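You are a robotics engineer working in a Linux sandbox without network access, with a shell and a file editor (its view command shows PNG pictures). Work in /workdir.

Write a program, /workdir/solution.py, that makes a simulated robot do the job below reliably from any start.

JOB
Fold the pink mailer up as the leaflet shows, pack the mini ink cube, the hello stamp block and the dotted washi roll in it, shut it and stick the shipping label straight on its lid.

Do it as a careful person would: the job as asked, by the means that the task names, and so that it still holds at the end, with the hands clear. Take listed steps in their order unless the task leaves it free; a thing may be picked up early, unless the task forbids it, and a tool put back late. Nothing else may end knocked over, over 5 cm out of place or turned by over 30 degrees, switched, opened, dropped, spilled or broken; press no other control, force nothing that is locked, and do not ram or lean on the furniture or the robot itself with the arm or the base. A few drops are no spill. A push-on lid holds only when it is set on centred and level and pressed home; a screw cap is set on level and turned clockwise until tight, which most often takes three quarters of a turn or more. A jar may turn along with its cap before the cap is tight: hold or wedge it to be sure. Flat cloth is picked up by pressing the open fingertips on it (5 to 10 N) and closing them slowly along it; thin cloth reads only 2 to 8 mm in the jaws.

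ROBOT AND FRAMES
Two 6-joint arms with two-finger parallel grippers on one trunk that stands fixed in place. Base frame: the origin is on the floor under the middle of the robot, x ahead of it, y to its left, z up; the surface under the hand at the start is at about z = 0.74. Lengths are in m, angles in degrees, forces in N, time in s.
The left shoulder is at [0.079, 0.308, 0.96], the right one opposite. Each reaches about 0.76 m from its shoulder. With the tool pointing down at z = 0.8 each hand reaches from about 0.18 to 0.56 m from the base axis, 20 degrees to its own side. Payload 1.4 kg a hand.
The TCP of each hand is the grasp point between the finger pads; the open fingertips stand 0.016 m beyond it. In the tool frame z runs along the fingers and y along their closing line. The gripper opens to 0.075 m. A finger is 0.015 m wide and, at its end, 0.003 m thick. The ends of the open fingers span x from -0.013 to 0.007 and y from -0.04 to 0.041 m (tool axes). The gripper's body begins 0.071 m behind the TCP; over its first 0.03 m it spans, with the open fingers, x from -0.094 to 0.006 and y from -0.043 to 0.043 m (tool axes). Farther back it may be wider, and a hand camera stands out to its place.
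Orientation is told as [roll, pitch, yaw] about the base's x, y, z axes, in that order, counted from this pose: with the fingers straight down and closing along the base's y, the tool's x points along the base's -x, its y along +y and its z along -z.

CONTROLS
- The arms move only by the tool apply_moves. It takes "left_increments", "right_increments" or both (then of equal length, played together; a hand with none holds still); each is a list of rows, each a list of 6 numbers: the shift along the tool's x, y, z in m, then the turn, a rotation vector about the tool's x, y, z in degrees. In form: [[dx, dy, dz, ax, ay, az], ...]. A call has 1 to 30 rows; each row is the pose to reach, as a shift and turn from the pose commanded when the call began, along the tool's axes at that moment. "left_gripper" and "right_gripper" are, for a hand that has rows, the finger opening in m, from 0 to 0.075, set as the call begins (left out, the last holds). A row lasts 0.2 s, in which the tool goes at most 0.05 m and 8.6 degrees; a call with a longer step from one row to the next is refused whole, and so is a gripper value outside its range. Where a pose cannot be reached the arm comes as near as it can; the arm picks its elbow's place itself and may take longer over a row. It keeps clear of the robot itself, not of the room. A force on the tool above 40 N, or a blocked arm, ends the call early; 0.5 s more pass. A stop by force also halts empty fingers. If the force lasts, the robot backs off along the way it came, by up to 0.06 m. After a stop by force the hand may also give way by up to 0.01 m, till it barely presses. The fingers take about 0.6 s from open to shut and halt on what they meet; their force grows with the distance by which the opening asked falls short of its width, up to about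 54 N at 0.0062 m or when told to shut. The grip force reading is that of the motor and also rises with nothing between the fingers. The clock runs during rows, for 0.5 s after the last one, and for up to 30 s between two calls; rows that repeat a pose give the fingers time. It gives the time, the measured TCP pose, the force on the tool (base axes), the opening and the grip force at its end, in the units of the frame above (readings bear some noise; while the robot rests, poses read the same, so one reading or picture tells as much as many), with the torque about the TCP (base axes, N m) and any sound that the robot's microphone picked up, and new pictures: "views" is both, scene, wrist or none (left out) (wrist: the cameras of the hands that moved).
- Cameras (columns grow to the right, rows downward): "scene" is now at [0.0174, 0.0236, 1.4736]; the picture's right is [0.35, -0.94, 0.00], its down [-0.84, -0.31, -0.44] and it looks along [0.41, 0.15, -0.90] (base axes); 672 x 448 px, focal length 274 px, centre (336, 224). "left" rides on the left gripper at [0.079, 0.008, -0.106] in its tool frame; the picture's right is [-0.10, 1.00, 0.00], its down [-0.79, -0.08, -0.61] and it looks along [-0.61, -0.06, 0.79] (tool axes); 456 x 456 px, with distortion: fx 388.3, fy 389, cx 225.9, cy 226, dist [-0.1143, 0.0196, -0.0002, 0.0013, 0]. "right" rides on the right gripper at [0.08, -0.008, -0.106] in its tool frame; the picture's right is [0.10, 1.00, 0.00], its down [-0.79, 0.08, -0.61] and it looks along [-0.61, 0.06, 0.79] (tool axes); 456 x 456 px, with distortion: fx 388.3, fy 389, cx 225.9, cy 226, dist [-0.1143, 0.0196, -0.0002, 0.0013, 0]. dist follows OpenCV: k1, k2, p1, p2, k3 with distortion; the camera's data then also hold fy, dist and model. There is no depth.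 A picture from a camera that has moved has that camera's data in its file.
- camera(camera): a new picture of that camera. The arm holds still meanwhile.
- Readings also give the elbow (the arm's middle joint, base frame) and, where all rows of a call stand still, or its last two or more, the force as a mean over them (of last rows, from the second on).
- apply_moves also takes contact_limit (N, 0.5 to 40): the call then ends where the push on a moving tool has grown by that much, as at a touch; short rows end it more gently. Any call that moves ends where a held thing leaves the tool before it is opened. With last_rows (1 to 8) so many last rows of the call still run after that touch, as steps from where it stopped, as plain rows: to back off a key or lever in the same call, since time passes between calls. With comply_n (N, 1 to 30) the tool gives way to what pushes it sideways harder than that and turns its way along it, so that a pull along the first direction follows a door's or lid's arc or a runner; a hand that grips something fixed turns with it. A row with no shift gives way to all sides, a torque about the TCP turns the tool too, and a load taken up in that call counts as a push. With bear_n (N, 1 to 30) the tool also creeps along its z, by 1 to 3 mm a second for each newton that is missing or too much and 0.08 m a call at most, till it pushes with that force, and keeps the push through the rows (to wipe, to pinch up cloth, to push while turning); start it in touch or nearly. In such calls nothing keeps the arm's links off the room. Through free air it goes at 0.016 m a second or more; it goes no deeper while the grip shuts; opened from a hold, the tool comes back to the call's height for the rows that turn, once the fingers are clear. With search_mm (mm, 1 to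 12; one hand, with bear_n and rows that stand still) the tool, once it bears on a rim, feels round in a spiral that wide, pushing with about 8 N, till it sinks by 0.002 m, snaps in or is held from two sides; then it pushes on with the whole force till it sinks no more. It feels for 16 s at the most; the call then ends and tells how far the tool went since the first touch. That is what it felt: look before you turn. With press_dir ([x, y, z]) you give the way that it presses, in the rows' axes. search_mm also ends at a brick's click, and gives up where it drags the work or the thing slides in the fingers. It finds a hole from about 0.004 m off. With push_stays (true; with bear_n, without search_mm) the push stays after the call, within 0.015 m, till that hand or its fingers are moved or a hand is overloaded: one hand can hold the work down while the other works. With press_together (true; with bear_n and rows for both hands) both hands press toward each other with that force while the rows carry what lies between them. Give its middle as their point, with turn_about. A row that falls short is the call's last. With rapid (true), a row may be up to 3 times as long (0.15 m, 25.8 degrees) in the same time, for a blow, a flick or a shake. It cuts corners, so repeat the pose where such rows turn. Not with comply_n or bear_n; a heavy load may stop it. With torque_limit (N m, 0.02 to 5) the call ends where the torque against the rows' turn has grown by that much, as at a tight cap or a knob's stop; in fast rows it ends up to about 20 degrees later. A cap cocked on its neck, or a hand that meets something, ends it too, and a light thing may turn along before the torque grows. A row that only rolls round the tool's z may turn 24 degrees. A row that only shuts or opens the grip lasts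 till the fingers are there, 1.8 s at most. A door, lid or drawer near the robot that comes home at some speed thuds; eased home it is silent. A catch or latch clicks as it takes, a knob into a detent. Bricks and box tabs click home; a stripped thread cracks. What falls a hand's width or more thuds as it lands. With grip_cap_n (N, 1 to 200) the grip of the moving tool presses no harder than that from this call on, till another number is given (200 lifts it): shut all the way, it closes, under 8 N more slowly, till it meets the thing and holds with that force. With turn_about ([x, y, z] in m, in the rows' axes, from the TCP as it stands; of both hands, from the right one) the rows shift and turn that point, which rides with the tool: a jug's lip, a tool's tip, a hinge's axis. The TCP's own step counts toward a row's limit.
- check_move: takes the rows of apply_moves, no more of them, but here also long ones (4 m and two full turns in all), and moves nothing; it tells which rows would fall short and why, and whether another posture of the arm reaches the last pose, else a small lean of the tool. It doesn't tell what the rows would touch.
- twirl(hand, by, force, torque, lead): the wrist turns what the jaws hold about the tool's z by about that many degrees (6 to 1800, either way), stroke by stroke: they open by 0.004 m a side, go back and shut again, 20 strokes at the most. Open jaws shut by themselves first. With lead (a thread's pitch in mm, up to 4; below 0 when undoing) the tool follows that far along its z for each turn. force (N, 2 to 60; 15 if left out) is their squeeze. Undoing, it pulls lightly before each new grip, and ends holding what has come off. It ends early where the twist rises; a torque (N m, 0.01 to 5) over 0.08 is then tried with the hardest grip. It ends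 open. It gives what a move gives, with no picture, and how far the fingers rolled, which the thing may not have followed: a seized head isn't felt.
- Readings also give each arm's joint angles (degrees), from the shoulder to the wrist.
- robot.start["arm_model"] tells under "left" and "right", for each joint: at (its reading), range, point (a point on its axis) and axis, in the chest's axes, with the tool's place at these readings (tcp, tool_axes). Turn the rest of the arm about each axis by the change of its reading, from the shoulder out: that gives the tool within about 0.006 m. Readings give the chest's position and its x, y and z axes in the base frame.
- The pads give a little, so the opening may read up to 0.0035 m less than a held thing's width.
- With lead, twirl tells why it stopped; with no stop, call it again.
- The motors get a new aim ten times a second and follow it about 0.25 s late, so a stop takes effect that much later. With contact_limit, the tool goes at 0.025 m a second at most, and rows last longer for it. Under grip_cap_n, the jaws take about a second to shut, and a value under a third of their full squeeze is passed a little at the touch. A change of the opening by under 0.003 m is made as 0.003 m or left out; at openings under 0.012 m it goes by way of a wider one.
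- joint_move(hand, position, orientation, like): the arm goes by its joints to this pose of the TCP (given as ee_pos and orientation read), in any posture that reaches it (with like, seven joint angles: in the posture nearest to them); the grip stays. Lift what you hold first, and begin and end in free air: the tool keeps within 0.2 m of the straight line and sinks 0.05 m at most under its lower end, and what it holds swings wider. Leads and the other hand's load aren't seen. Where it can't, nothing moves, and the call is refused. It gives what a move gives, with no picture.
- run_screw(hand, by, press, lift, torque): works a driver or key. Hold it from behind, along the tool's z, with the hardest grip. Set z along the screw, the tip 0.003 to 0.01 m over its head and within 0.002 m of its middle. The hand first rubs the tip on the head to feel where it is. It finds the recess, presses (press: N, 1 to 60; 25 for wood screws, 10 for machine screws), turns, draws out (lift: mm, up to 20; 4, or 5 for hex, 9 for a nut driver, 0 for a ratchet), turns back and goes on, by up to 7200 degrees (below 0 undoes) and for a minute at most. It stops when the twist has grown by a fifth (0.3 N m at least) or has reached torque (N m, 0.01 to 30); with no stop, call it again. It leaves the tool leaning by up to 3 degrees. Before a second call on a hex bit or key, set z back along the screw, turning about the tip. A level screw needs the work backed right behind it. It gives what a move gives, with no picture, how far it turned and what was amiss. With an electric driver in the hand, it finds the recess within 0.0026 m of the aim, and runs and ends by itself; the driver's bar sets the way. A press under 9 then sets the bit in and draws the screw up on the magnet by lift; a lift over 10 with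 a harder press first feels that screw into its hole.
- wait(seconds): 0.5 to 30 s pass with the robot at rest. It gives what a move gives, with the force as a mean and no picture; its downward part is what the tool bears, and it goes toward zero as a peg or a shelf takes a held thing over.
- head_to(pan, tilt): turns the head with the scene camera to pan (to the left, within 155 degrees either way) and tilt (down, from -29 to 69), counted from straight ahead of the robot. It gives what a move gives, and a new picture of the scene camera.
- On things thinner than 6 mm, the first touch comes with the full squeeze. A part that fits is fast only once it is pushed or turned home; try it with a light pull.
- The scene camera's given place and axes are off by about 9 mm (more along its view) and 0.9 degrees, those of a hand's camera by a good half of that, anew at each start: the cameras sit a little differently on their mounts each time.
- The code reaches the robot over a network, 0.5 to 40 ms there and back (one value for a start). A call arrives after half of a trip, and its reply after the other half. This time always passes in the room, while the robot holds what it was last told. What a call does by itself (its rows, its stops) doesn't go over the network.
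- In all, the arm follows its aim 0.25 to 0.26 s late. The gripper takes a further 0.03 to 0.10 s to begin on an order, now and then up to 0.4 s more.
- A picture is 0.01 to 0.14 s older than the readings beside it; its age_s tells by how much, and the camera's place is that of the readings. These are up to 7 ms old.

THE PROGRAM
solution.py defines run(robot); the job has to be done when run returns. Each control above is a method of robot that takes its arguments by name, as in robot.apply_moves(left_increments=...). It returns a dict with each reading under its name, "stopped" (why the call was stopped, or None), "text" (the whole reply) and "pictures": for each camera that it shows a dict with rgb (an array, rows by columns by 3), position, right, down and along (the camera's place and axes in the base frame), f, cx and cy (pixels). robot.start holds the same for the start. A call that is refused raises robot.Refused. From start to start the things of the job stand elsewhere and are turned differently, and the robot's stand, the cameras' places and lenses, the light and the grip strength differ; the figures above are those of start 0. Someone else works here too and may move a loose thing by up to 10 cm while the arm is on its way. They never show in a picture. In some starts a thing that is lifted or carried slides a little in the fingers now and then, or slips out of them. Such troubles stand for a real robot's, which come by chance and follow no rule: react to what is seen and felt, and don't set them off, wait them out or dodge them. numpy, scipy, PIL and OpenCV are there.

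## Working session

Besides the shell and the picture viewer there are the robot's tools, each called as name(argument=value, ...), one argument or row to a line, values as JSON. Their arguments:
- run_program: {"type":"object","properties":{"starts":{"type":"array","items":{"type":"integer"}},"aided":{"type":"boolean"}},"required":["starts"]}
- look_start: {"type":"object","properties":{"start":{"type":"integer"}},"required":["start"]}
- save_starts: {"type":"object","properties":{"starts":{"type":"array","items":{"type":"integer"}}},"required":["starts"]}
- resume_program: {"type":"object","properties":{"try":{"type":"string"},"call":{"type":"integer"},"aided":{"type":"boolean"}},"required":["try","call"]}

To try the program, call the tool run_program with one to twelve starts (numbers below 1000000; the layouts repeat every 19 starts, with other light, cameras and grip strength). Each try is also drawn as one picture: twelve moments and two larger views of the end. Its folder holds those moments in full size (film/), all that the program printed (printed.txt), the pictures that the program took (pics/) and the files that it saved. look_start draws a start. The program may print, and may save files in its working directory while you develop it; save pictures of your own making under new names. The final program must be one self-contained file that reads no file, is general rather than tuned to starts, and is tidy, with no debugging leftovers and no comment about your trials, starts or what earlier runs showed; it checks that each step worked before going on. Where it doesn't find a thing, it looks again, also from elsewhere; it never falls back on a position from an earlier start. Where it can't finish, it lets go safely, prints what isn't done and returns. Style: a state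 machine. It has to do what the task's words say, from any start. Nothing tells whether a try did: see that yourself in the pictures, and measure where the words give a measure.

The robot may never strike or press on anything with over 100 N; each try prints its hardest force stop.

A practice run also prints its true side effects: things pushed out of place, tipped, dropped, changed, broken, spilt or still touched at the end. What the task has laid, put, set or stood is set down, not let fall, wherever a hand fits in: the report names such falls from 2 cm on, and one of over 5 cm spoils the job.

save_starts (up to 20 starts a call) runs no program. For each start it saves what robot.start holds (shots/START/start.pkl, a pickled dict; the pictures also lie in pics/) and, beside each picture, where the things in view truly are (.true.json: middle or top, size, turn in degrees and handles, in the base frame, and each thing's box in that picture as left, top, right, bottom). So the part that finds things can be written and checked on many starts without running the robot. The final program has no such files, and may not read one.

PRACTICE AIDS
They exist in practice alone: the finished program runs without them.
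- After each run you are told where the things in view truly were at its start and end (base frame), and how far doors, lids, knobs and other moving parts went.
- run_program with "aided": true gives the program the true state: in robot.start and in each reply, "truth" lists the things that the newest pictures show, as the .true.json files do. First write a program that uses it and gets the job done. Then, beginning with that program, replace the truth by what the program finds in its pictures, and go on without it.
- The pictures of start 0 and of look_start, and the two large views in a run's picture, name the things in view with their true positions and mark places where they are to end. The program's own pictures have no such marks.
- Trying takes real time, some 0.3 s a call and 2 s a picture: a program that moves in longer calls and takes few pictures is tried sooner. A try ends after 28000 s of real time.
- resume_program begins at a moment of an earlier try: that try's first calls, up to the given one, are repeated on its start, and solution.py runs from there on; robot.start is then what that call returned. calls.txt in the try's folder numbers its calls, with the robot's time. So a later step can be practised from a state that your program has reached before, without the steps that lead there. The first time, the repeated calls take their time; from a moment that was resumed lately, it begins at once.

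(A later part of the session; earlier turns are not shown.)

```bash
cd /workdir; cat > dev/geo.py <<'E'
import json,numpy as np,collections
A=collections.defaultdict(lambda:collections.defaultdict(list))
for s in range(19):
    T={}
    for c in ['scene','left','right']:
        for t in json.load(open(f'shots/{s}/pics/000_{c}.true.json'))['things']: T[t['name']]=t
    m=T['pink mailer']; c=np.array(m['centre']); 
    yaw=np.radians(m['yaw']+90)
    if 'pink mailer left inner wall' in T and 'pink mailer right inner wall' in T:
        d=np.array(T['pink mailer left inner wall']['handles'][0])-T['pink mailer right inner wall']['handles'][0]
        yaw=np.arctan2(d[1],d[0])-np.pi/2
    R=np.array([[np.cos(yaw),-np.sin(yaw),0],[np.sin(yaw),np.cos(yaw),0],[0,0,1]])
    for n,t in T.items():
        if 'pivot' in t:
            A[n]['c'].append(R.T@(t['centre']-c)); A[n]['p'].append(R.T@(t['pivot']-c)); A[n]['a'].append(R.T@t['axis']/1000); A[n]['so'].append(np.array(t['shut_open'])/1000)
            A[n]['now'].append(np.array([t['now']])/1000)
            if 'handles' in t: A[n]['h'].append(np.ravel([R.T@(h-c) for h in t['handles']]))
    for n in ['mailer leaflet','label feeder']:
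        if n in T: print(s,{k:v for k,v in T[n].items() if k!='box'})
for n in sorted(A):
    print(n,len(A[n]['c']),{k:np.round(np.mean(v,0)*1000,1).tolist() for k,v in A[n].items()})
E
python3 dev/geo.py; pip list 2>/dev/null; which gcc g++ cc
```

```text
6 {'name': 'label feeder', 'centre': [0.441, -0.289, 0.786], 'size': [0.12, 0.118, 0.075], 'yaw': -89.0, 'tilt': 0, 'foot_top_z': [0.749, 0.824]}
9 {'name': 'label feeder', 'centre': [0.535, -0.311, 0.786], 'size': [0.12, 0.118, 0.075], 'yaw': -89.0, 'tilt': 0, 'foot_top_z': [0.749, 0.824]}
10 {'name': 'mailer leaflet', 'centre': [0.481, -0.501, 0.873], 'size': [0.42, 0.193, 0.265], 'yaw': -135.0, 'tilt': 0, 'foot_top_z': [0.74, 1.005]}
pink mailer back wall 14 {'c': [78.3, 0.1, 0.0], 'p': [51.6, 0.1, 0.0], 'a': [-0.0, -1.0, 0.0], 'so': [90.0, 0.0], 'now': [0.0]}
pink mailer front wall 16 {'c': [-77.6, 0.2, 0.0], 'p': [-51.3, 0.2, 0.0], 'a': [0.0, 1.0, 0.0], 'so': [90.0, 0.0], 'now': [0.0]}
pink mailer left back ear 7 {'c': [76.6, 102.3, 0.0], 'p': [79.0, 80.1, 0.0], 'a': [1.0, -0.0, 0.0], 'so': [90.0, 0.0], 'now': [0.0], 'h': [72.9, 119.5, 0.0]}
pink mailer left front ear 11 {'c': [-76.6, 102.2, 0.0], 'p': [-78.8, 80.0, 0.0], 'a': [1.0, -0.0, 0.0], 'so': [90.0, 0.0], 'now': [0.0], 'h': [-72.6, 119.5, 0.0]}
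pink mailer left inner wall 13 {'c': [0.0, 168.9, 0.0], 'p': [-0.0, 143.2, 0.0], 'a': [1.0, -0.0, 0.0], 'so': [90.0, 0.0], 'now': [0.0], 'h': [0.0, 187.2, 0.0]}
pink mailer left lid wing 4 {'c': [155.5, 91.2, 0.0], 'p': [153.1, 71.9, 0.0], 'a': [1.0, -0.0, 0.0], 'so': [90.0, 0.0], 'now': [0.0], 'h': [166.4, 108.0, 0.0]}
pink mailer left outer wall 10 {'c': [0.1, 110.0, 0.0], 'p': [0.1, 83.3, 0.0], 'a': [1.0, -0.0, 0.0], 'so': [90.0, 0.0], 'now': [0.0]}
pink mailer left wall top 11 {'c': [-0.0, 139.9, 0.0], 'p': [-0.0, 136.3, 0.0], 'a': [1.0, -0.0, 0.0], 'so': [90.0, 0.0], 'now': [0.0]}
pink mailer lid 5 {'c': [154.8, 0.3, 0.0], 'p': [104.6, 0.1, 0.0], 'a': [0.0, -1.0, 0.0], 'so': [90.0, 0.0], 'now': [0.0]}
pink mailer right back ear 15 {'c': [76.5, -102.3, 0.0], 'p': [78.9, -79.9, 0.0], 'a': [-1.0, 0.0, 0.0], 'so': [90.0, 0.0], 'now': [0.0], 'h': [72.8, -119.5, 0.0]}
pink mailer right front ear 15 {'c': [-76.7, -102.2, 0.0], 'p': [-78.8, -79.7, 0.0], 'a': [-1.0, 0.0, 0.0], 'so': [90.0, 0.0], 'now': [0.0], 'h': [-72.9, -119.4, 0.0]}
pink mailer right inner wall 14 {'c': [-0.1, -168.8, 0.0], 'p': [-0.1, -143.1, 0.0], 'a': [-1.0, 0.0, 0.0], 'so': [90.0, 0.0], 'now': [0.0], 'h': [-0.2, -187.3, 0.0]}
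pink mailer right lid wing 5 {'c': [155.3, -90.9, 0.0], 'p': [152.9, -71.8, 0.0], 'a': [-1.0, -0.0, 0.0], 'so': [90.0, 0.0], 'now': [0.0], 'h': [166.1, -107.7, 0.0]}
pink mailer right outer wall 16 {'c': [-0.1, -110.0, 0.0], 'p': [-0.1, -83.2, 0.0], 'a': [-1.0, 0.0, 0.0], 'so': [90.0, 0.0], 'now': [0.0]}
pink mailer right wall top 16 {'c': [0.1, -139.8, 0.0], 'p': [-0.0, -136.3, 0.0], 'a': [-1.0, 0.0, 0.0], 'so': [90.0, 0.0], 'now': [0.0]}
pink mailer tuck flap 4 {'c': [227.5, 0.2, 0.0], 'p': [204.2, 0.4, 0.0], 'a': [0.0, -1.0, 0.0], 'so': [90.0, 0.0], 'now': [0.0], 'h': [242.6, 0.2, 0.0]}which: no gcc in (/usr/local/sbin:/usr/local/bin:/usr/sbin:/usr/bin:/sbin:/bin)
which: no g++ in (/usr/local/sbin:/usr/local/bin:/usr/sbin:/usr/bin:/sbin:/bin)
which: no cc in (/usr/local/sbin:/usr/local/bin:/usr/sbin:/usr/bin:/sbin:/bin)
```

```bash
cd /workdir; python3 --version; python3 - <<'E'
import pkgutil
print([m.name for m in pkgutil.iter_modules() if 'site-packages' in str(m.module_finder) or 'dist-packages' in str(m.module_finder)])
E
cat > dev/lib0.py <<'E'
import numpy as np, cv2, pickle, time
from scipy.spatial.transform import Rotation as Rot, Slerp
R0=np.diag([-1.,1,-1])
def rpy(r,p,y): return Rot.from_euler('xyz',[r,p,y],degrees=True).as_matrix()@R0
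def torpy(R): return Rot.from_matrix(R@R0).as_euler('xyz',degrees=True)
np.set_printoptions(precision=4,suppress=True,linewidth=200)
class Bot:
    def __init__(s,robot):
        s.r=robot; s.o=robot.start
        s.cmd={h:s.meas(h) for h in('left','right')}
    def meas(s,h): return np.array(s.o[h+'_ee_pos']),rpy(*s.o[h+'_orientation'])
    def go(s,left=None,right=None,lg=None,rg=None,step=.04,ang=7,views=None,hold=0,**kw):
        T={h:t for h,t in(('left',left),('right',right)) if t is not None}
        n=1
        for h,(p,R) in T.items():
            p0,Ra=s.cmd[h]
            n=max(n,int(np.ceil(np.linalg.norm(np.array(p)-p0)/step)),int(np.ceil(np.degrees(Rot.from_matrix(Ra.T@R).magnitude())/ang)))
        P={}
        for h,(p,R) in T.items():
            p0,Ra=s.cmd[h]; rv=Rot.from_matrix(Ra.T@R).as_rotvec()
            P[h]=[(p0+(np.array(p)-p0)*k/n,Ra@Rot.from_rotvec(rv*k/n).as_matrix()) for k in list(range(1,n+1))+[n]*hold]
        n+=hold
        for i in range(0,n,30):
            a=dict(kw)
            for h in P:
                p0,Ra=s.cmd[h]
                a[h+'_increments']=[list(map(float,np.r_[Ra.T@(p-p0),Rot.from_matrix(Ra.T@R).as_rotvec(degrees=True)])) for p,R in P[h][i:i+30]]
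                s.cmd[h]=P[h][i:i+30][-1]
                g=lg if h=='left' else rg
                if g is not None: a[h+'_gripper']=g
            if views and i+30>=n: a['views']=views
            s.o=s.r.apply_moves(**a)
            if s.o['stopped']: print('STOP',s.o['stopped']); break
        return s.o
E
cat dev/lib0.py > solution.py; cat >> solution.py <<'E'
def run(robot):
    print([a for a in dir(robot) if not a.startswith('_')])
    b=Bot(robot)
    o=b.go(left=([.3,.43,1.0],rpy(0,0,0)),right=([.28,-.3,1.0],rpy(0,0,0)),views='both')
    print(o['text']); print(o.keys())
    print(o['truth'])
    o=robot.head_to(pan=10,tilt=55); print(o['text'])
    o=b.go(right=([.30,-.196,.90],rpy(0,-20,0)),views='wrist'); print(o['text']); print('truth',len(o['truth']))
    o=b.go(right=([.28,-.196,.85],rpy(0,-45,0)),views='wrist'); print(o['text'])
    o=b.go(right=([.35,-.1,1.05],rpy(0,-30,0))); print(o['text']); print('truth',o.get('truth'))
    o=b.go(right=([.5,.02,1.02],rpy(0,-30,0)),views='wrist'); print(o['text'])
    o=b.go(right=([.5,.12,1.02],rpy(0,-30,0)),views='wrist'); print(o['text'])
    o=b.go(right=([.56,.02,1.0],rpy(0,-40,0)),left=([.56,.22,1.0],rpy(0,-40,0)),views='both'); print(o['text'])
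    o=b.go(right=([.53,.02,.9],rpy(0,-40,0)),left=([.53,.22,.9],rpy(0,-40,0)),views='both'); print(o['text'])
    o=robot.check_move(left_increments=[[0,0,.5,0,0,0]]); print(o)
    o=robot.camera(camera='left'); print(o['text'],o.keys())
E
```

```text
Python 3.13.15
['OpenGL', 'PIL', 'absl', 'etils', 'fsspec', 'glfw', 'importlib_resources', 'mujoco', 'numpy', 'scipy', 'typing_extensions', 'zipp']
```

run_program(
  starts=[0],
  aided=true,
)

```text
start 0: the program ran to its end; ended at 14 s after 11 calls; force stops 0; side effects: none; picture: runs/003_start0/film.png
truly, at the start (base frame, m): pink mailer middle [0.348, 0.098, 0.75], turned -86.0 degrees; mini ink cube middle [0.437, 0.487, 0.758], turned -99.0 degrees; pink mailer inside top [0.352, 0.098, 0.752], turned -86.0 degrees; hello stamp block middle [0.502, 0.32, 0.758], turned 161.0 degrees; dotted washi roll middle [0.361, 0.406, 0.757], turned 118.0 degrees; shipping label middle [0.397, -0.196, 0.824], turned -90.0 degrees; pink mailer right front ear middle [0.279, -0.01, 0.75], turned to -0.0 degrees (shut 90.0, open 0.0); pink mailer front wall middle [0.271, 0.092, 0.75], turned to 0.0 degrees (shut 90.0, open 0.0); pink mailer right outer wall middle [0.356, -0.012, 0.75], turned to 0.0 degrees (shut 90.0, open 0.0); pink mailer right wall top middle [0.359, -0.041, 0.75], turned to -0.0 degrees (shut 90.0, open 0.0); pink mailer right inner wall middle [0.361, -0.07, 0.75], turned to -0.0 degrees (shut 90.0, open 0.0); pink mailer right back ear middle [0.432, 0.002, 0.75], turned to 0.0 degrees (shut 90.0, open 0.0); pink mailer left inner wall middle [0.336, 0.266, 0.75], turned to -0.0 degrees (shut 90.0, open 0.0); green project mat middle [0.382, 0.119, 0.744], turned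 -90.0 degrees; pink mailer back wall middle [0.426, 0.104, 0.75], turned to -0.0 degrees (shut 90.0, open 0.0); pink mailer left front ear middle [0.264, 0.194, 0.75], turned to -0.0 degrees (shut 90.0, open 0.0)
truly, at the end (base frame, m): pink mailer middle [0.348, 0.098, 0.75], turned -86.0 degrees; mini ink cube middle [0.437, 0.487, 0.758], turned -99.0 degrees; pink mailer inside top [0.352, 0.098, 0.752], turned -86.0 degrees; hello stamp block middle [0.502, 0.32, 0.758], turned 161.0 degrees; dotted washi roll middle [0.361, 0.406, 0.757], turned 118.0 degrees; shipping label middle [0.397, -0.196, 0.824], turned -90.0 degrees; pink mailer left lid wing middle [0.496, 0.2, 0.75], turned to 0.0 degrees (shut 90.0, open 0.0); label feeder middle [0.442, -0.196, 0.786], turned -90.0 degrees; pink mailer left back ear middle [0.417, 0.206, 0.75], turned to 0.0 degrees (shut 90.0, open 0.0); pink mailer lid middle [0.502, 0.109, 0.75], turned to -0.0 degrees (shut 90.0, open 0.0); pink mailer tuck flap middle [0.575, 0.115, 0.75], turned to -0.0 degrees (shut 90.0, open 0.0); pink mailer right back ear middle [0.432, 0.002, 0.75], turned to 0.0 degrees (shut 90.0, open 0.0); pink mailer right lid wing middle [0.51, 0.018, 0.75], turned to 0.0 degrees (shut 90.0, open 0.0); pink mailer right inner wall middle [0.361, -0.07, 0.75], turned to -0.0 degrees (shut 90.0, open 0.0); pink mailer right wall top middle [0.359, -0.041, 0.75], turned to -0.0 degrees (shut 90.0, open 0.0); pink mailer back wall middle [0.426, 0.104, 0.75], turned to -0.0 degrees (shut 90.0, open 0.0)
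truly, parts that move: pink mailer right front ear turns from 90 (shut) to 0 (open) degrees: -0 at the start, -0 to -0 on the way, -0 at the end; pink mailer front wall turns from 90 (shut) to 0 (open) degrees: 0 at the start, 0 to 0 on the way, 0 at the end; pink mailer right outer wall turns from 90 (shut) to 0 (open) degrees: 0 at the start, 0 to 0 on the way, 0 at the end; pink mailer right wall top turns from 90 (shut) to 0 (open) degrees: -0 at the start, -0 to -0 on the way, -0 at the end; pink mailer right inner wall turns from 90 (shut) to 0 (open) degrees: -0 at the start, -0 to -0 on the way, -0 at the end; pink mailer right back ear turns from 90 (shut) to 0 (open) degrees: 0 at the start, 0 to 0 on the way, 0 at the end; pink mailer left inner wall turns from 90 (shut) to 0 (open) degrees: -0 at the start, -0 to -0 on the way, -0 at the end; pink mailer back wall turns from 90 (shut) to 0 (open) degrees: -0 at the start, -0 to -0 on the way, -0 at the end
[0.502, 0.32, 0.758], 'size': [0.052, 0.034, 0.019], 'yaw': 161.0, 'tilt': 0, 'foot_top_z': [0.749, 0.768]}, {'name': 'dotted washi roll', 'centre': [0.361, 0.406, 0.757], 'size': [0.042, 0.04, 0.017], 'yaw': 118.0, 'tilt': 0, 'foot_top_z': [0.749, 0.766]}, {'name': 'shipping label', 'centre': [0.397, -0.196, 0.824], 'size': [0.05, 0.075, 0.0], 'yaw': -90.0, 'tilt': 0, 'foot_top_z': [0.824, 0.825]}, {'name': 'pink mailer left lid wing', 'centre': [0.496, 0.2, 0.75], 'handles': [[0.506, 0.218, 0.75]], 'moves': 'turns', 'axis': [1.0, 0.07, 0.0], 'pivot': [0.495, 0.181, 0.75], 'now': 0.0, 'shut_open': [90.0, 0.0]}, {'name': 'label feeder', 'centre': [0.442, -0.196, 0.786], 'size': [0.12, 0.118, 0.075], 'yaw': -90.0, 'tilt': 0, 'foot_top_z': [0.749, 0.824]}, {'name': 'pink mailer left back ear', 'centre': [0.417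, 0.206, 0.75], 'handles': [[0.412, 0.222, 0.75]], 'moves': 'turns', 'axis': [1.0, 0.07, 0.0], 'pivot': [0.421, 0.183, 0.75], 'now': 0.0, 'shut_open': [90.0, 0.0]}, {'name': 'pink mailer lid', 'centre': [0.502, 0.109, 0.75], 'moves': 'turns', 'axis': [0.07, -1.0, 0.0], 'pivot': [0.452, 0.106, 0.75], 'now': -0.0, 'shut_open': [90.0, 0.0]}, {'name': 'pink mailer tuck flap', 'centre': [0.575, 0.115, 0.75], 'handles': [[0.59, 0.116, 0.75]], 'moves': 'turns', 'axis': [0.07, -1.0, 0.0], 'pivot': [0.552, 0.113, 0.75], 'now': -0.0, 'shut_open': [90.0, 0.0]}, {'name': 'pink mailer right back ear', 'centre': [0.432, 0.002, 0.75], 'handles': [[0.43, -0.016, 0.75]], 'moves': 'turns', 'axis': [-1.0, -0.07, 0.0], 'pivot': [0.433, 0.024, 0.75], 'now': 0.0, 'shut_open': [90.0, 0.0]}, {'name': 'pink mailer right lid wing', 'centre': [0.51, 0.018, 0.75], 'handles': [[0.522, 0.002, 0.75]], 'moves': 'turns', 'axis': [-1.0, -0.07, 0.0], 'pivot': [0.506, 0.037, 0.75], 'now': 0.0, 'shut_open': [90.0, 0.0]}, {'name': 'pink mailer right inner wall', 'centre': [0.361, -0.07, 0.75], 'handles': [[0.362, -0.089, 0.75]], 'moves': 'turns', 'axis': [-1.0, -0.07, 0.0], 'pivot': [0.359, -0.045, 0.75], 'now': -0.0, 'shut_open': [90.0, 0.0]}, {'name': 'pink mailer right wall top', 'centre': [0.359, -0.041, 0.75], 'moves': 'turns', 'axis': [-1.0, -0.07, 0.0], 'pivot': [0.358, -0.038, 0.75], 'now': -0.0, 'shut_open': [90.0, 0.0]}, {'name': 'pink mailer back wall', 'centre': [0.426, 0.104, 0.75], 'moves': 'turns', 'axis': [0.07, -1.0, 0.0], 'pivot': [0.4, 0.102, 0.75], 'now': -0.0, 'shut_open': [90.0, 0.0]}], 'pictures': {}}
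taken dict_keys(['stopped', 'text', 'taken', 'truth', 'pictures'])
```

```bash
cd /workdir; ls -R runs/003_start0 | head -70; cut -c1-260 runs/003_start0/printed.txt | head -60; cat runs/003_start0/calls.txt | cut -c1-200
```

```text
runs/003_start0:
calls.txt
film
film.png
pics
printed.txt
solution.py

runs/003_start0/film:
00_0s.png
01_2s.png
02_2s.png
03_3s.png
04_3s.png
05_10s.png
06_10s.png
07_13s.png
08_13s.png
09_14s.png
10_14s.png
11_14s.png

runs/003_start0/pics:
000_left.json
000_left.png
000_right.json
000_right.png
000_scene.json
000_scene.png
001_left.json
001_left.png
001_right.json
001_right.png
001_scene.json
001_scene.png
002_scene.json
002_scene.png
003_right.json
003_right.png
004_right.json
004_right.png
006_right.json
006_right.png
008_right.json
008_right.png
009_left.json
009_left.png
009_right.json
009_right.png
009_scene.json
009_scene.png
010_left.json
010_left.png
010_right.json
010_right.png
010_scene.json
010_scene.png
012_left.json
012_left.png
['Refused', 'start']
time: 2.1
left_ee_pos: [0.2995, 0.4296, 0.9945]
left_orientation: [-0.1, 0.9, 0.0]
left_wrist_force: [0.3, -0.5, -3.1]
left_ft_torque: [0.06, 0.0, -0.01]
left_finger_gap: 0.075
left_grasp_force: 0.1
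left_joint angles: [-24.4, 9.5, 0.0, 91.2, 80.2, 90.3, -24.4]
left_elbow: [0.1179, 0.3261, 1.2201]
right_ee_pos: [0.2808, -0.3017, 0.9961]
right_orientation: [-0.7, 0.1, -0.3]
right_wrist_force: [0.8, 1.0, -0.6]
right_ft_torque: [-0.06, -0.05, -0.07]
right_finger_gap: 0.075
right_grasp_force: 0.0
right_joint angles: [0.0, -1.5, 0.0, 102.4, 79.1, 90.7, 0.3]
right_elbow: [0.0729, -0.2999, 1.224]
left joints allow a turn about the tool's z of: [90.0, -150.0]
right joints allow a turn about the tool's z of: [120.0, -120.0]
chest position: [0.0001, -0.0001, 0.96]
chest axes: [[1.0, 0.0, 0.0], [0.0, 1.0, 0.0], [0.0, 0.0, 1.0]]
head pan, tilt: [20.4, 63.9]
dict_keys(['stopped', 'text', 'time', 'left_ee_pos', 'left_orientation', 'left_wrist_force', 'left_ft_torque', 'left_finger_gap', 'left_grasp_force', 'left_joint angles', 'left_elbow', 'right_ee_pos', 'right_orientation', 'right_wrist_force', 'right_ft_torque'
[{'name': 'pink mailer', 'centre': [0.348, 0.098, 0.75], 'size': [0.166, 0.103, 0.003], 'yaw': -86.0, 'tilt': 0, 'foot_top_z': [0.749, 0.752]}, {'name': 'mini ink cube', 'centre': [0.437, 0.487, 0.758], 'size': [0.042, 0.042, 0.018], 'yaw': -99.0, 'tilt': 0, '
time: 3.3
left_ee_pos: [0.2993, 0.4294, 0.9947]
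left_orientation: [-0.1, 0.9, 0.0]
left_wrist_force: [1.0, -0.2, -1.6]
left_ft_torque: [0.04, -0.01, 0.06]
left_finger_gap: 0.075
left_grasp_force: 0.0
left_joint angles: [-24.4, 9.4, 0.0, 91.2, 80.3, 90.3, -24.4]
left_elbow: [0.1179, 0.3261, 1.2201]
right_ee_pos: [0.2809, -0.302, 0.9961]
right_orientation: [-0.7, 0.1, -0.4]
right_wrist_force: [0.9, -0.2, -0.6]
right_ft_torque: [-0.03, -0.03, -0.04]
right_finger_gap: 0.075
right_grasp_force: 0.1
right_joint angles: [-0.1, -1.5, 0.0, 102.4, 79.1, 90.7, 0.3]
right_elbow: [0.0729, -0.2999, 1.224]
chest position: [0.0001, -0.0001, 0.96]
chest axes: [[1.0, 0.0, 0.0], [0.0, 1.0, 0.0], [0.0, 0.0, 1.0]]
head pan, tilt: [9.9, 55.1]
time: 4.6
left_ee_pos: [0.2993, 0.4295, 0.9947]
left_orientation: [-0.1, 0.9, 0.0]
left_wrist_force: [1.4, -1.0, -2.1]
left_ft_torque: [0.03, -0.06, 0.06]
left_finger_gap: 0.075
left_grasp_force: 0.1
left_joint angles: [-24.4, 9.4, 0.0, 91.2, 80.3, 90.3, -24.4]
left_elbow: [0.1179, 0.3261, 1.2201]
right_ee_pos: [0.3004, -0.1957, 0.9047]
right_orientation: [0.6, -20.3, 0.1]
right_wrist_force: [3.0, -0.1, 1.3]
right_ft_torque: [-0.03, 0.08, 0.08]
right_finger_gap: 0.075
right_grasp_force: 0.1
1 2.1 s apply_moves
2 3.3 s head_to
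3 4.6 s apply_moves
4 6.0 s apply_moves
5 7.8 s apply_moves
6 9.5 s apply_moves
7 10.3 s apply_moves
8 12.6 s apply_moves
9 13.8 s apply_moves
10 13.8 s check_move
11 13.8 s camera
```

View /workdir/runs/003_start0/film.png

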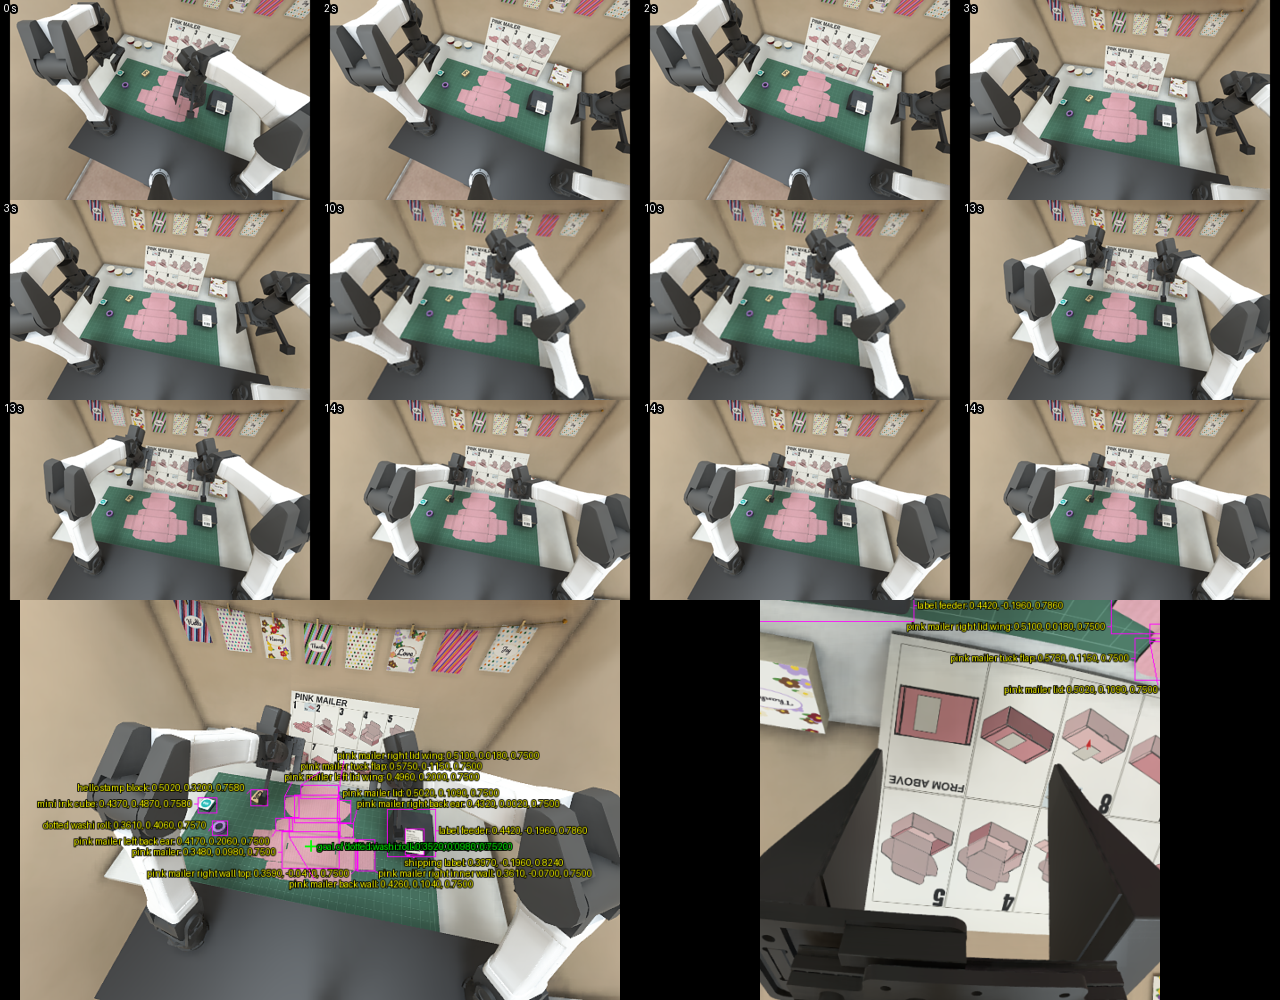

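```bash
cd /workdir; cat > dev/mont.py <<'E'
#!/usr/bin/env python3
# usage: mont.py cols scale file[:x0,y0,x1,y1] ...   (wrist pictures are turned upright)
import sys,cv2,numpy as np,os
cols=int(sys.argv[1]); sc=float(sys.argv[2]); ims=[]
for a in sys.argv[3:]:
    f,_,c=a.partition(':'); im=cv2.imread(f)
    if f.endswith('_left.png') or f.endswith('_right.png'): im=im[::-1,::-1]
    if c: x0,y0,x1,y1=map(int,c.split(',')); im=im[y0:y1,x0:x1]
    im=cv2.resize(im,None,fx=sc,fy=sc,interpolation=cv2.INTER_CUBIC if sc>1 else cv2.INTER_AREA)
    cv2.putText(im,os.path.basename(f)[:-4],(2,12),0,.45,(0,255,255),1); ims.append(im)
H=max(i.shape[0] for i in ims); W=max(i.shape[1] for i in ims)
rows=-(-len(ims)//cols); g=np.zeros((rows*H,cols*W,3),np.uint8)
for k,i in enumerate(ims): g[k//cols*H:k//cols*H+i.shape[0],k%cols*W:k%cols*W+i.shape[1]]=i
cv2.imwrite('/workdir/tmp/m.png',g); print(g.shape)
E
chmod +x dev/mont.py; P=runs/003_start0/pics; dev/mont.py 2 1.7 $P/009_left.png $P/009_right.png $P/010_left.png $P/010_right.png
```

```text
(1550, 1550, 3)
```

View /workdir/tmp/m.png

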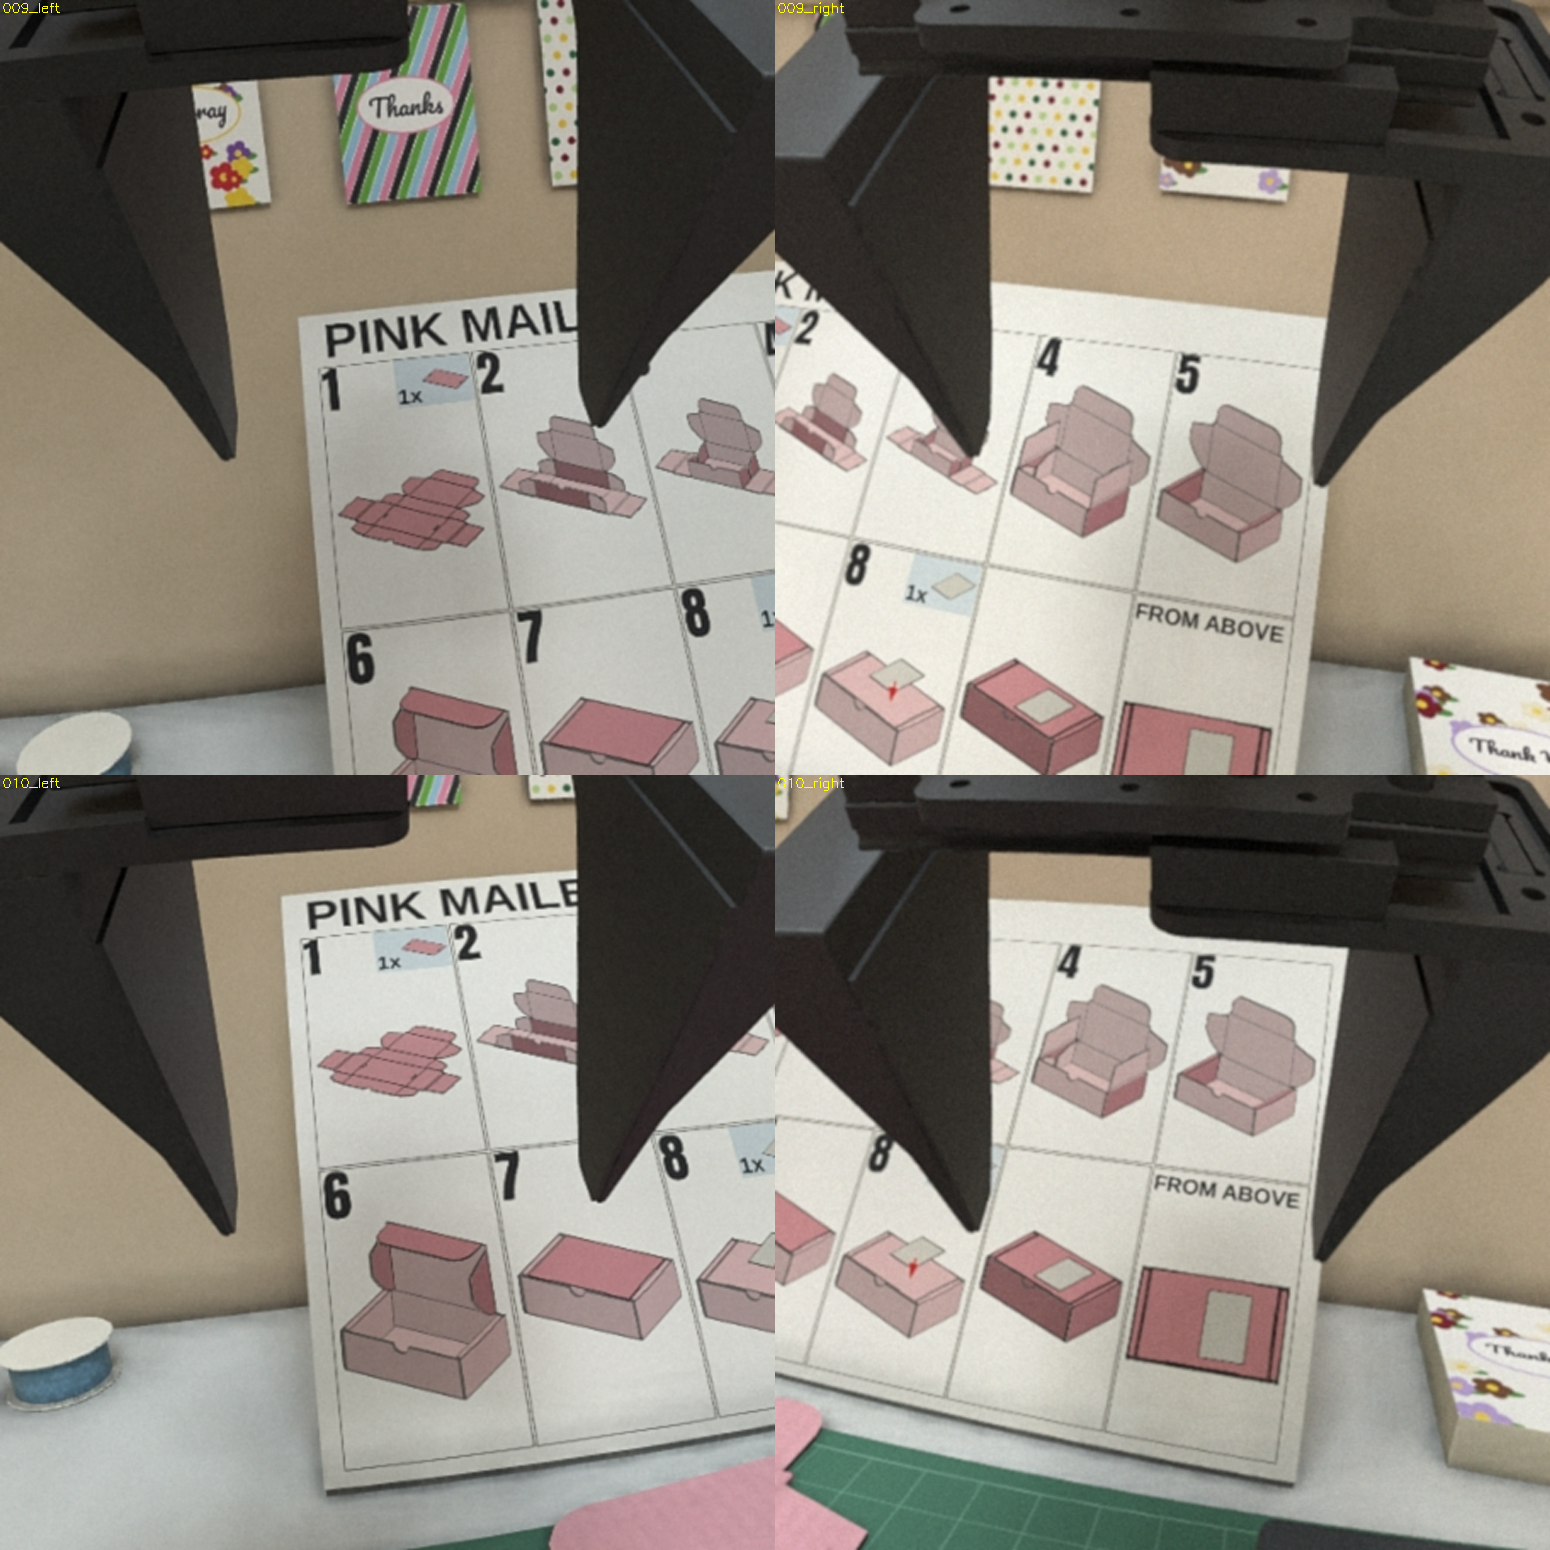

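```bash
cd /workdir; P=runs/003_start0/pics; dev/mont.py 3 1.2 $P/003_right.png $P/004_right.png shots/0/pics/000_right.png; tail -3 runs/003_start0/printed.txt | cut -c1-700
```

```text
(547, 1641, 3)
head pan, tilt: [9.9, 55.1]
{'stopped': None, 'text': 'left hand would fall short: row 1 (row 1: the arm is stretched; short by 0.22 m and 0.0 degrees; no clear posture reaches the last pose from here)', 'left hand would fall short': 'row 1 (row 1: the arm is stretched; short by 0.22 m and 0.0 degrees; no clear posture reaches the last pose from here)', 'truth': [{'name': 'pink mailer', 'centre': [0.348, 0.098, 0.75], 'size': [0.166, 0.103, 0.003], 'yaw': -86.0, 'tilt': 0, 'foot_top_z': [0.749, 0.752]}, {'name': 'mini ink cube', 'centre': [0.437, 0.487, 0.758], 'size': [0.042, 0.042, 0.018], 'yaw': -99.0, 'tilt': 0, 'foot_top_z': [0.749, 0.767]}, {'name': 'pink mailer inside', 'top': [0.352, 0.098, 0.752], 'size': [0.1
taken dict_keys(['stopped', 'text', 'taken', 'truth', 'pictures'])
```

View /workdir/tmp/m.png

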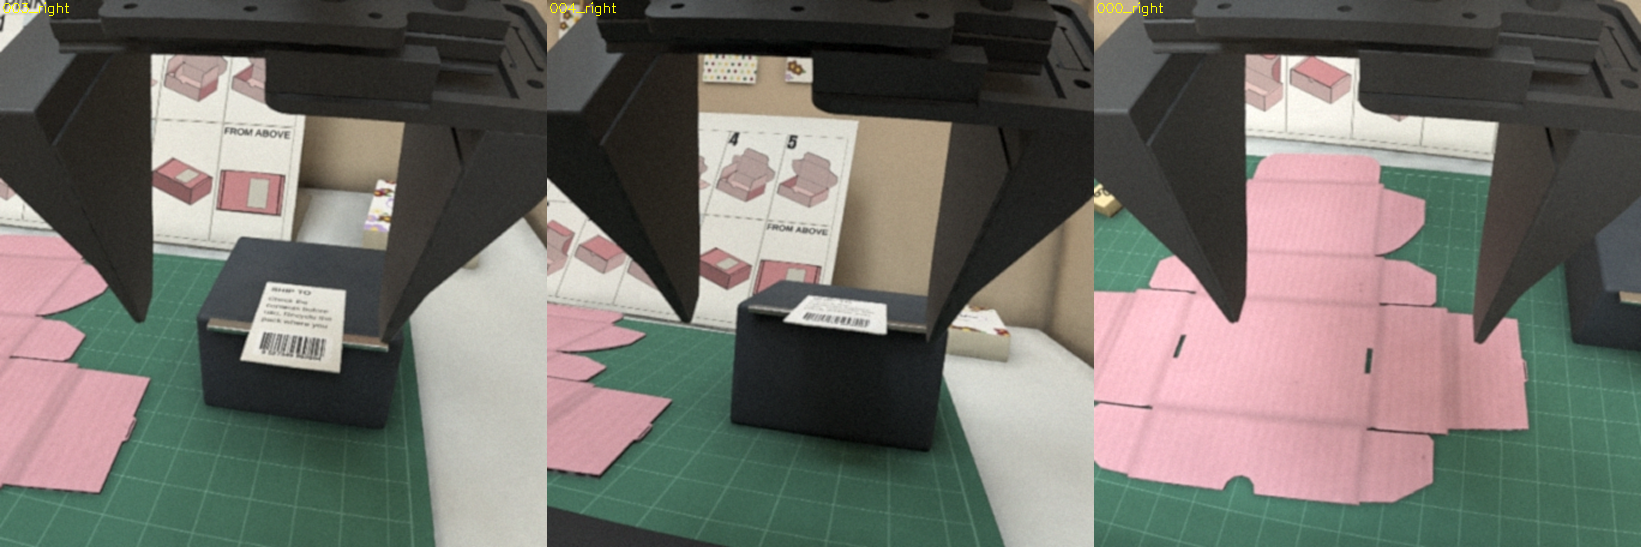

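```bash
cd /workdir; cat dev/lib0.py > solution.py; cat >> solution.py <<'E'
def run(robot):
    b=Bot(robot)
    def pr(o): print(o['left_ee_pos'],o['left_orientation'],o['right_ee_pos'],o['right_orientation'],o['left_finger_gap'],[k for k in o if 'short' in k or 'note' in k]); L.append(o)
    L=[]
    o=b.go(left=([.3,.43,1.0],rpy(0,0,0)),right=([.30,.098,.93],rpy(0,25,0)),views='wrist');pr(o)
    for p in ([.33,-.02,.85],[.33,.1,.85],[.41,-.02,.85],[.48,0.0,.85],[.52,0.03,.85]):
        o=b.go(right=(p,rpy(0,15 if p[0]<.45 else 0,0)),views='wrist');pr(o)
    o=b.go(right=([.4,-.1,1.0],rpy(0,0,0)));pr(o)
    o=b.go(left=([.4,.12,1.0],rpy(0,0,0)),right=([.42,0.0,1.085],rpy(0,-52,84)),lg=0.0,views='both');pr(o)
    for y in (45,90,-45,-90):
        o=b.go(left=([.4,.14,1.0],rpy(0,0,y)),right=b.cmd['right'],views='both');pr(o)
    o=b.go(left=([.4,.14,1.0],rpy(0,0,-90)),right=b.cmd['right'],lg=.075,views='both',hold=3);pr(o)
    o=b.go(left=([.4,.14,1.0],rpy(0,0,90)),right=b.cmd['right'],lg=.075,views='both',hold=3);pr(o)
    o=b.go(left=([.4,.14,1.0],rpy(0,0,0)),right=b.cmd['right'],lg=.075,views='both',hold=3);pr(o)
    o=b.go(left=([.4,.3,.9],rpy(0,0,0)),right=b.cmd['right'],lg=.075,views='both',hold=3);pr(o)
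    o=b.go(left=([.4,.3,.9],rpy(0,0,90)),right=b.cmd['right'],lg=.075,views='both',hold=3);pr(o)
    o=b.go(left=([.4,.3,.9],rpy(0,0,90)),right=b.cmd['right'],lg=0,views='both',hold=3);pr(o)
    pickle.dump(L,open('log.pkl','wb'))
E
```

```text
(no output)
```

run_program(
  starts=[0],
)

```text
start 0: the program ran to its end; ended at 43 s after 18 calls; force stops 0; side effects: none; picture: runs/004_start0/film.png
truly, at the start (base frame, m): pink mailer middle [0.348, 0.098, 0.75], turned -86.0 degrees; mini ink cube middle [0.437, 0.487, 0.758], turned -99.0 degrees; pink mailer inside top [0.352, 0.098, 0.752], turned -86.0 degrees; hello stamp block middle [0.502, 0.32, 0.758], turned 161.0 degrees; dotted washi roll middle [0.361, 0.406, 0.757], turned 118.0 degrees; shipping label middle [0.397, -0.196, 0.824], turned -90.0 degrees; pink mailer right front ear middle [0.279, -0.01, 0.75], turned to -0.0 degrees (shut 90.0, open 0.0); pink mailer front wall middle [0.271, 0.092, 0.75], turned to 0.0 degrees (shut 90.0, open 0.0); pink mailer right outer wall middle [0.356, -0.012, 0.75], turned to 0.0 degrees (shut 90.0, open 0.0); pink mailer right wall top middle [0.359, -0.041, 0.75], turned to -0.0 degrees (shut 90.0, open 0.0); pink mailer right inner wall middle [0.361, -0.07, 0.75], turned to -0.0 degrees (shut 90.0, open 0.0); pink mailer right back ear middle [0.432, 0.002, 0.75], turned to 0.0 degrees (shut 90.0, open 0.0); pink mailer left inner wall middle [0.336, 0.266, 0.75], turned to -0.0 degrees (shut 90.0, open 0.0); green project mat middle [0.382, 0.119, 0.744], turned -90.0 degrees; pink mailer back wall middle [0.426, 0.104, 0.75], turned to -0.0 degrees (shut 90.0, open 0.0); pink mailer left front ear middle [0.264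, 0.194, 0.75], turned to -0.0 degrees (shut 90.0, open 0.0)
truly, at the end (base frame, m): pink mailer middle [0.348, 0.098, 0.75], turned -86.0 degrees; mini ink cube middle [0.437, 0.487, 0.758], turned -99.0 degrees; pink mailer inside top [0.352, 0.098, 0.752], turned -86.0 degrees; hello stamp block middle [0.502, 0.32, 0.758], turned 161.0 degrees; dotted washi roll middle [0.361, 0.406, 0.757], turned 118.0 degrees; shipping label middle [0.397, -0.196, 0.824], turned -90.0 degrees; pink mailer left inner wall middle [0.336, 0.266, 0.75], turned to -0.0 degrees (shut 90.0, open 0.0); pink mailer left wall top middle [0.338, 0.237, 0.75], turned to -0.0 degrees (shut 90.0, open 0.0); pink mailer left back ear middle [0.417, 0.206, 0.75], turned to 0.0 degrees (shut 90.0, open 0.0); pink mailer left outer wall middle [0.34, 0.208, 0.75], turned to 0.0 degrees (shut 90.0, open 0.0); pink mailer left lid wing middle [0.496, 0.2, 0.75], turned to 0.0 degrees (shut 90.0, open 0.0); pink mailer left front ear middle [0.264, 0.194, 0.75], turned to -0.0 degrees (shut 90.0, open 0.0); green project mat middle [0.382, 0.119, 0.744], turned -90.0 degrees; pink mailer back wall middle [0.426, 0.104, 0.75], turned to -0.0 degrees (shut 90.0, open 0.0); pink mailer lid middle [0.502, 0.109, 0.75], turned to -0.0 degrees (shut 90.0, open 0.0); pink mailer tuck flap middle [0.575, 0.115, 0.75], turned to -0.0 degrees (shut 90.0, open 0.0)
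truly, parts that move: pink mailer right front ear turns from 90 (shut) to 0 (open) degrees: -0 at the start, -0 to -0 on the way, -0 at the end; pink mailer front wall turns from 90 (shut) to 0 (open) degrees: 0 at the start, 0 to 0 on the way, 0 at the end; pink mailer right outer wall turns from 90 (shut) to 0 (open) degrees: 0 at the start, 0 to 0 on the way, 0 at the end; pink mailer right wall top turns from 90 (shut) to 0 (open) degrees: -0 at the start, -0 to -0 on the way, -0 at the end; pink mailer right inner wall turns from 90 (shut) to 0 (open) degrees: -0 at the start, -0 to -0 on the way, -0 at the end; pink mailer right back ear turns from 90 (shut) to 0 (open) degrees: 0 at the start, 0 to 0 on the way, 0 at the end; pink mailer left inner wall turns from 90 (shut) to 0 (open) degrees: -0 at the start, -0 to -0 on the way, -0 at the end; pink mailer back wall turns from 90 (shut) to 0 (open) degrees: -0 at the start, -0 to -0 on the way, -0 at the end
[0.3141, 0.4278, 0.9776] [0.3, 0.7, 0.4] [0.2802, 0.0311, 0.9552] [0.3, 7.5, 0.3] 0.075 []
[0.3141, 0.428, 0.9776] [0.3, 0.7, 0.4] [0.3323, -0.0844, 0.882] [0.1, -0.7, -0.3] 0.075 []
[0.314, 0.428, 0.9776] [0.3, 0.7, 0.4] [0.3332, 0.0324, 0.888] [1.1, -1.6, 0.4] 0.075 []
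[0.3141, 0.428, 0.9776] [0.3, 0.7, 0.4] [0.4082, -0.0872, 0.8988] [-0.3, -0.7, -0.2] 0.075 []
[0.3141, 0.428, 0.9776] [0.3, 0.7, 0.4] [0.475, -0.0674, 0.9309] [0.9, -16.7, -0.7] 0.075 []
[0.3141, 0.428, 0.9776] [0.3, 0.7, 0.4] [0.5029, -0.0465, 0.9388] [0.8, -16.8, -0.3] 0.075 []
[0.3141, 0.428, 0.9776] [0.3, 0.7, 0.4] [0.3465, -0.1732, 1.0439] [0.4, -17.5, -0.2] 0.075 []
[0.4098, 0.1302, 0.9802] [-0.5, -0.2, 0.0] [0.3396, -0.078, 1.1281] [-26.5, -50.7, 104.8] 0.0 []
[0.411, 0.1496, 0.977] [0.5, 0.4, 44.4] [0.3396, -0.0779, 1.1281] [-26.5, -50.7, 104.8] 0.0 []
[0.4122, 0.151, 0.9768] [0.6, -0.2, 89.7] [0.3396, -0.0779, 1.1281] [-26.5, -50.7, 104.8] 0.0 []
[0.4121, 0.1529, 0.9793] [0.0, 0.2, -44.4] [0.3396, -0.0779, 1.1281] [-26.5, -50.7, 104.8] 0.0 []
[0.4115, 0.1527, 0.9752] [-0.8, 0.5, -89.2] [0.3396, -0.0779, 1.1281] [-26.5, -50.7, 104.8] 0.0 []
[0.4116, 0.1532, 0.975] [-0.9, 0.5, -89.0] [0.3396, -0.0779, 1.1281] [-26.5, -50.7, 104.8] 0.075 []
[0.4115, 0.1511, 0.9758] [0.8, -0.4, 89.9] [0.3396, -0.0779, 1.1281] [-26.5, -50.7, 104.8] 0.075 []
[0.4113, 0.1534, 0.9814] [0.0, -0.2, 0.9] [0.3396, -0.0779, 1.1281] [-26.5, -50.7, 104.8] 0.075 []
[0.4113, 0.3098, 0.8812] [0.5, -0.1, 0.5] [0.3396, -0.0779, 1.1281] [-26.5, -50.7, 104.8] 0.075 []
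[0.4115, 0.3096, 0.8776] [0.7, -0.1, 89.6] [0.3396, -0.0779, 1.1281] [-26.5, -50.7, 104.8] 0.075 []
[0.4114, 0.3101, 0.8775] [0.5, 0.0, 89.8] [0.3396, -0.0779, 1.1281] [-26.5, -50.7, 104.8] 0.0 []
```

```bash
cd /workdir; python3 -c "
import pickle
L=pickle.load(open('runs/004_start0/log.pkl','rb'))
print(L[0]['text']); print(L[0]['stopped'])
base=set(L[2].keys())
for o in L: print({k:o[k] for k in o if k not in base}, o['stopped'])
print(base)
"; head -3 runs/004_start0/printed.txt
```

```text
time: 1.0
left_ee_pos: [0.3141, 0.4278, 0.9776]
left_orientation: [0.3, 0.7, 0.4]
left_wrist_force: [-0.4, -1.5, -2.6]
left_ft_torque: [0.03, 0.01, 0.01]
left_finger_gap: 0.075
left_grasp_force: 0.1
left_joint angles: [-23.0, 11.9, 0.0, 92.1, 76.5, 90.5, -22.6]
left_elbow: [0.1279, 0.3291, 1.2181]
right_ee_pos: [0.2802, 0.0311, 0.9552]
right_orientation: [0.3, 7.5, 0.3]
right_wrist_force: [-5.6, -5.1, -2.6]
right_ft_torque: [-0.03, -0.08, -0.04]
right_finger_gap: 0.075
right_grasp_force: 0.0
right_joint angles: [49.2, 40.6, 0.0, 56.9, 87.2, 84.1, 48.7]
right_elbow: [0.1849, -0.1549, 1.16]
right hand out of reach, approached as far as the arm can: row 2 (row 2: joint 4 at its end (1 is at the shoulder); short by 0.018 m and 4.0 degrees)
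left joints allow a turn about the tool's z of: [90.0, -150.0]
right joints allow a turn about the tool's z of: [70.0, 0.0]
chest position: [0.0001, -0.0001, 0.96]
chest axes: [[1.0, 0.0, 0.0], [0.0, 1.0, 0.0], [0.0, 0.0, 1.0]]
head pan, tilt: [20.4, 63.9]
None
{'right hand out of reach, approached as far as the arm can': 'row 2 (row 2: joint 4 at its end (1 is at the shoulder); short by 0.018 m and 4.0 degrees)', "left joints allow a turn about the tool's z of": [90.0, -150.0]} None
{} None
{} None
{} None
{} None
{'right hand out of reach, approached as far as the arm can': "row 2 (row 2: the arm can't take that pose from this posture; short by 0.016 m and 0.0 degrees)"} None
{} None
{'left hand out of reach, approached as far as the arm can': 'row 14 (row 14: joint 4 at its end (1 is at the shoulder); short by 0.012 m and 0.0 degrees)', "left joints allow a turn about the tool's z of": [150.0, -90.0]} None
{"left joints allow a turn about the tool's z of": [190.0, -50.0]} None
{"left joints allow a turn about the tool's z of": [230.0, -10.0]} None
{"left joints allow a turn about the tool's z of": [100.0, -140.0]} None
{"left joints allow a turn about the tool's z of": [50.0, -190.0]} None
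{'left_mean force': [0.17, 0.1, -0.02], 'right_mean force': [-1.86, 0.06, -2.07], "left joints allow a turn about the tool's z of": [50.0, -190.0]} None
{'left_mean force': [4.65, -1.48, 1.7], 'right_mean force': [-1.92, 0.17, -2.01], "left joints allow a turn about the tool's z of": [230.0, -10.0]} None
{'left_mean force': [-4.13, 2.34, -1.75], 'right_mean force': [-2.32, 0.24, -2.0], "left joints allow a turn about the tool's z of": [140.0, -100.0]} None
{'left_mean force': [1.8, -0.27, 1.05], 'right_mean force': [-1.8, 0.02, -1.86], "left joints allow a turn about the tool's z of": [120.0, -120.0]} None
{'left_mean force': [4.43, 0.44, -0.04], 'right_mean force': [-1.89, 0.15, -1.99], "left joints allow a turn about the tool's z of": [210.0, -30.0]} None
{'left_mean force': [2.12, -0.21, -0.21], 'right_mean force': [-1.96, -0.09, -1.9], "left joints allow a turn about the tool's z of": [210.0, -30.0]} None
{'left_orientation', 'right_ft_torque', 'chest axes', 'right_elbow', 'left_elbow', 'pictures', 'right_wrist_force', 'stopped', 'chest position', 'right_grasp_force', 'time', 'left_grasp_force', "right joints allow a turn about the tool's z of", 'left_joint angles', 'right_finger_gap', 'right_ee_pos', 'left_ft_torque', 'right_orientation', 'head pan, tilt', 'right_joint angles', 'left_finger_gap', 'text', 'left_wrist_force', 'left_ee_pos'}
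[0.3141, 0.4278, 0.9776] [0.3, 0.7, 0.4] [0.2802, 0.0311, 0.9552] [0.3, 7.5, 0.3] 0.075 []
[0.3141, 0.428, 0.9776] [0.3, 0.7, 0.4] [0.3323, -0.0844, 0.882] [0.1, -0.7, -0.3] 0.075 []
[0.314, 0.428, 0.9776] [0.3, 0.7, 0.4] [0.3332, 0.0324, 0.888] [1.1, -1.6, 0.4] 0.075 []
```

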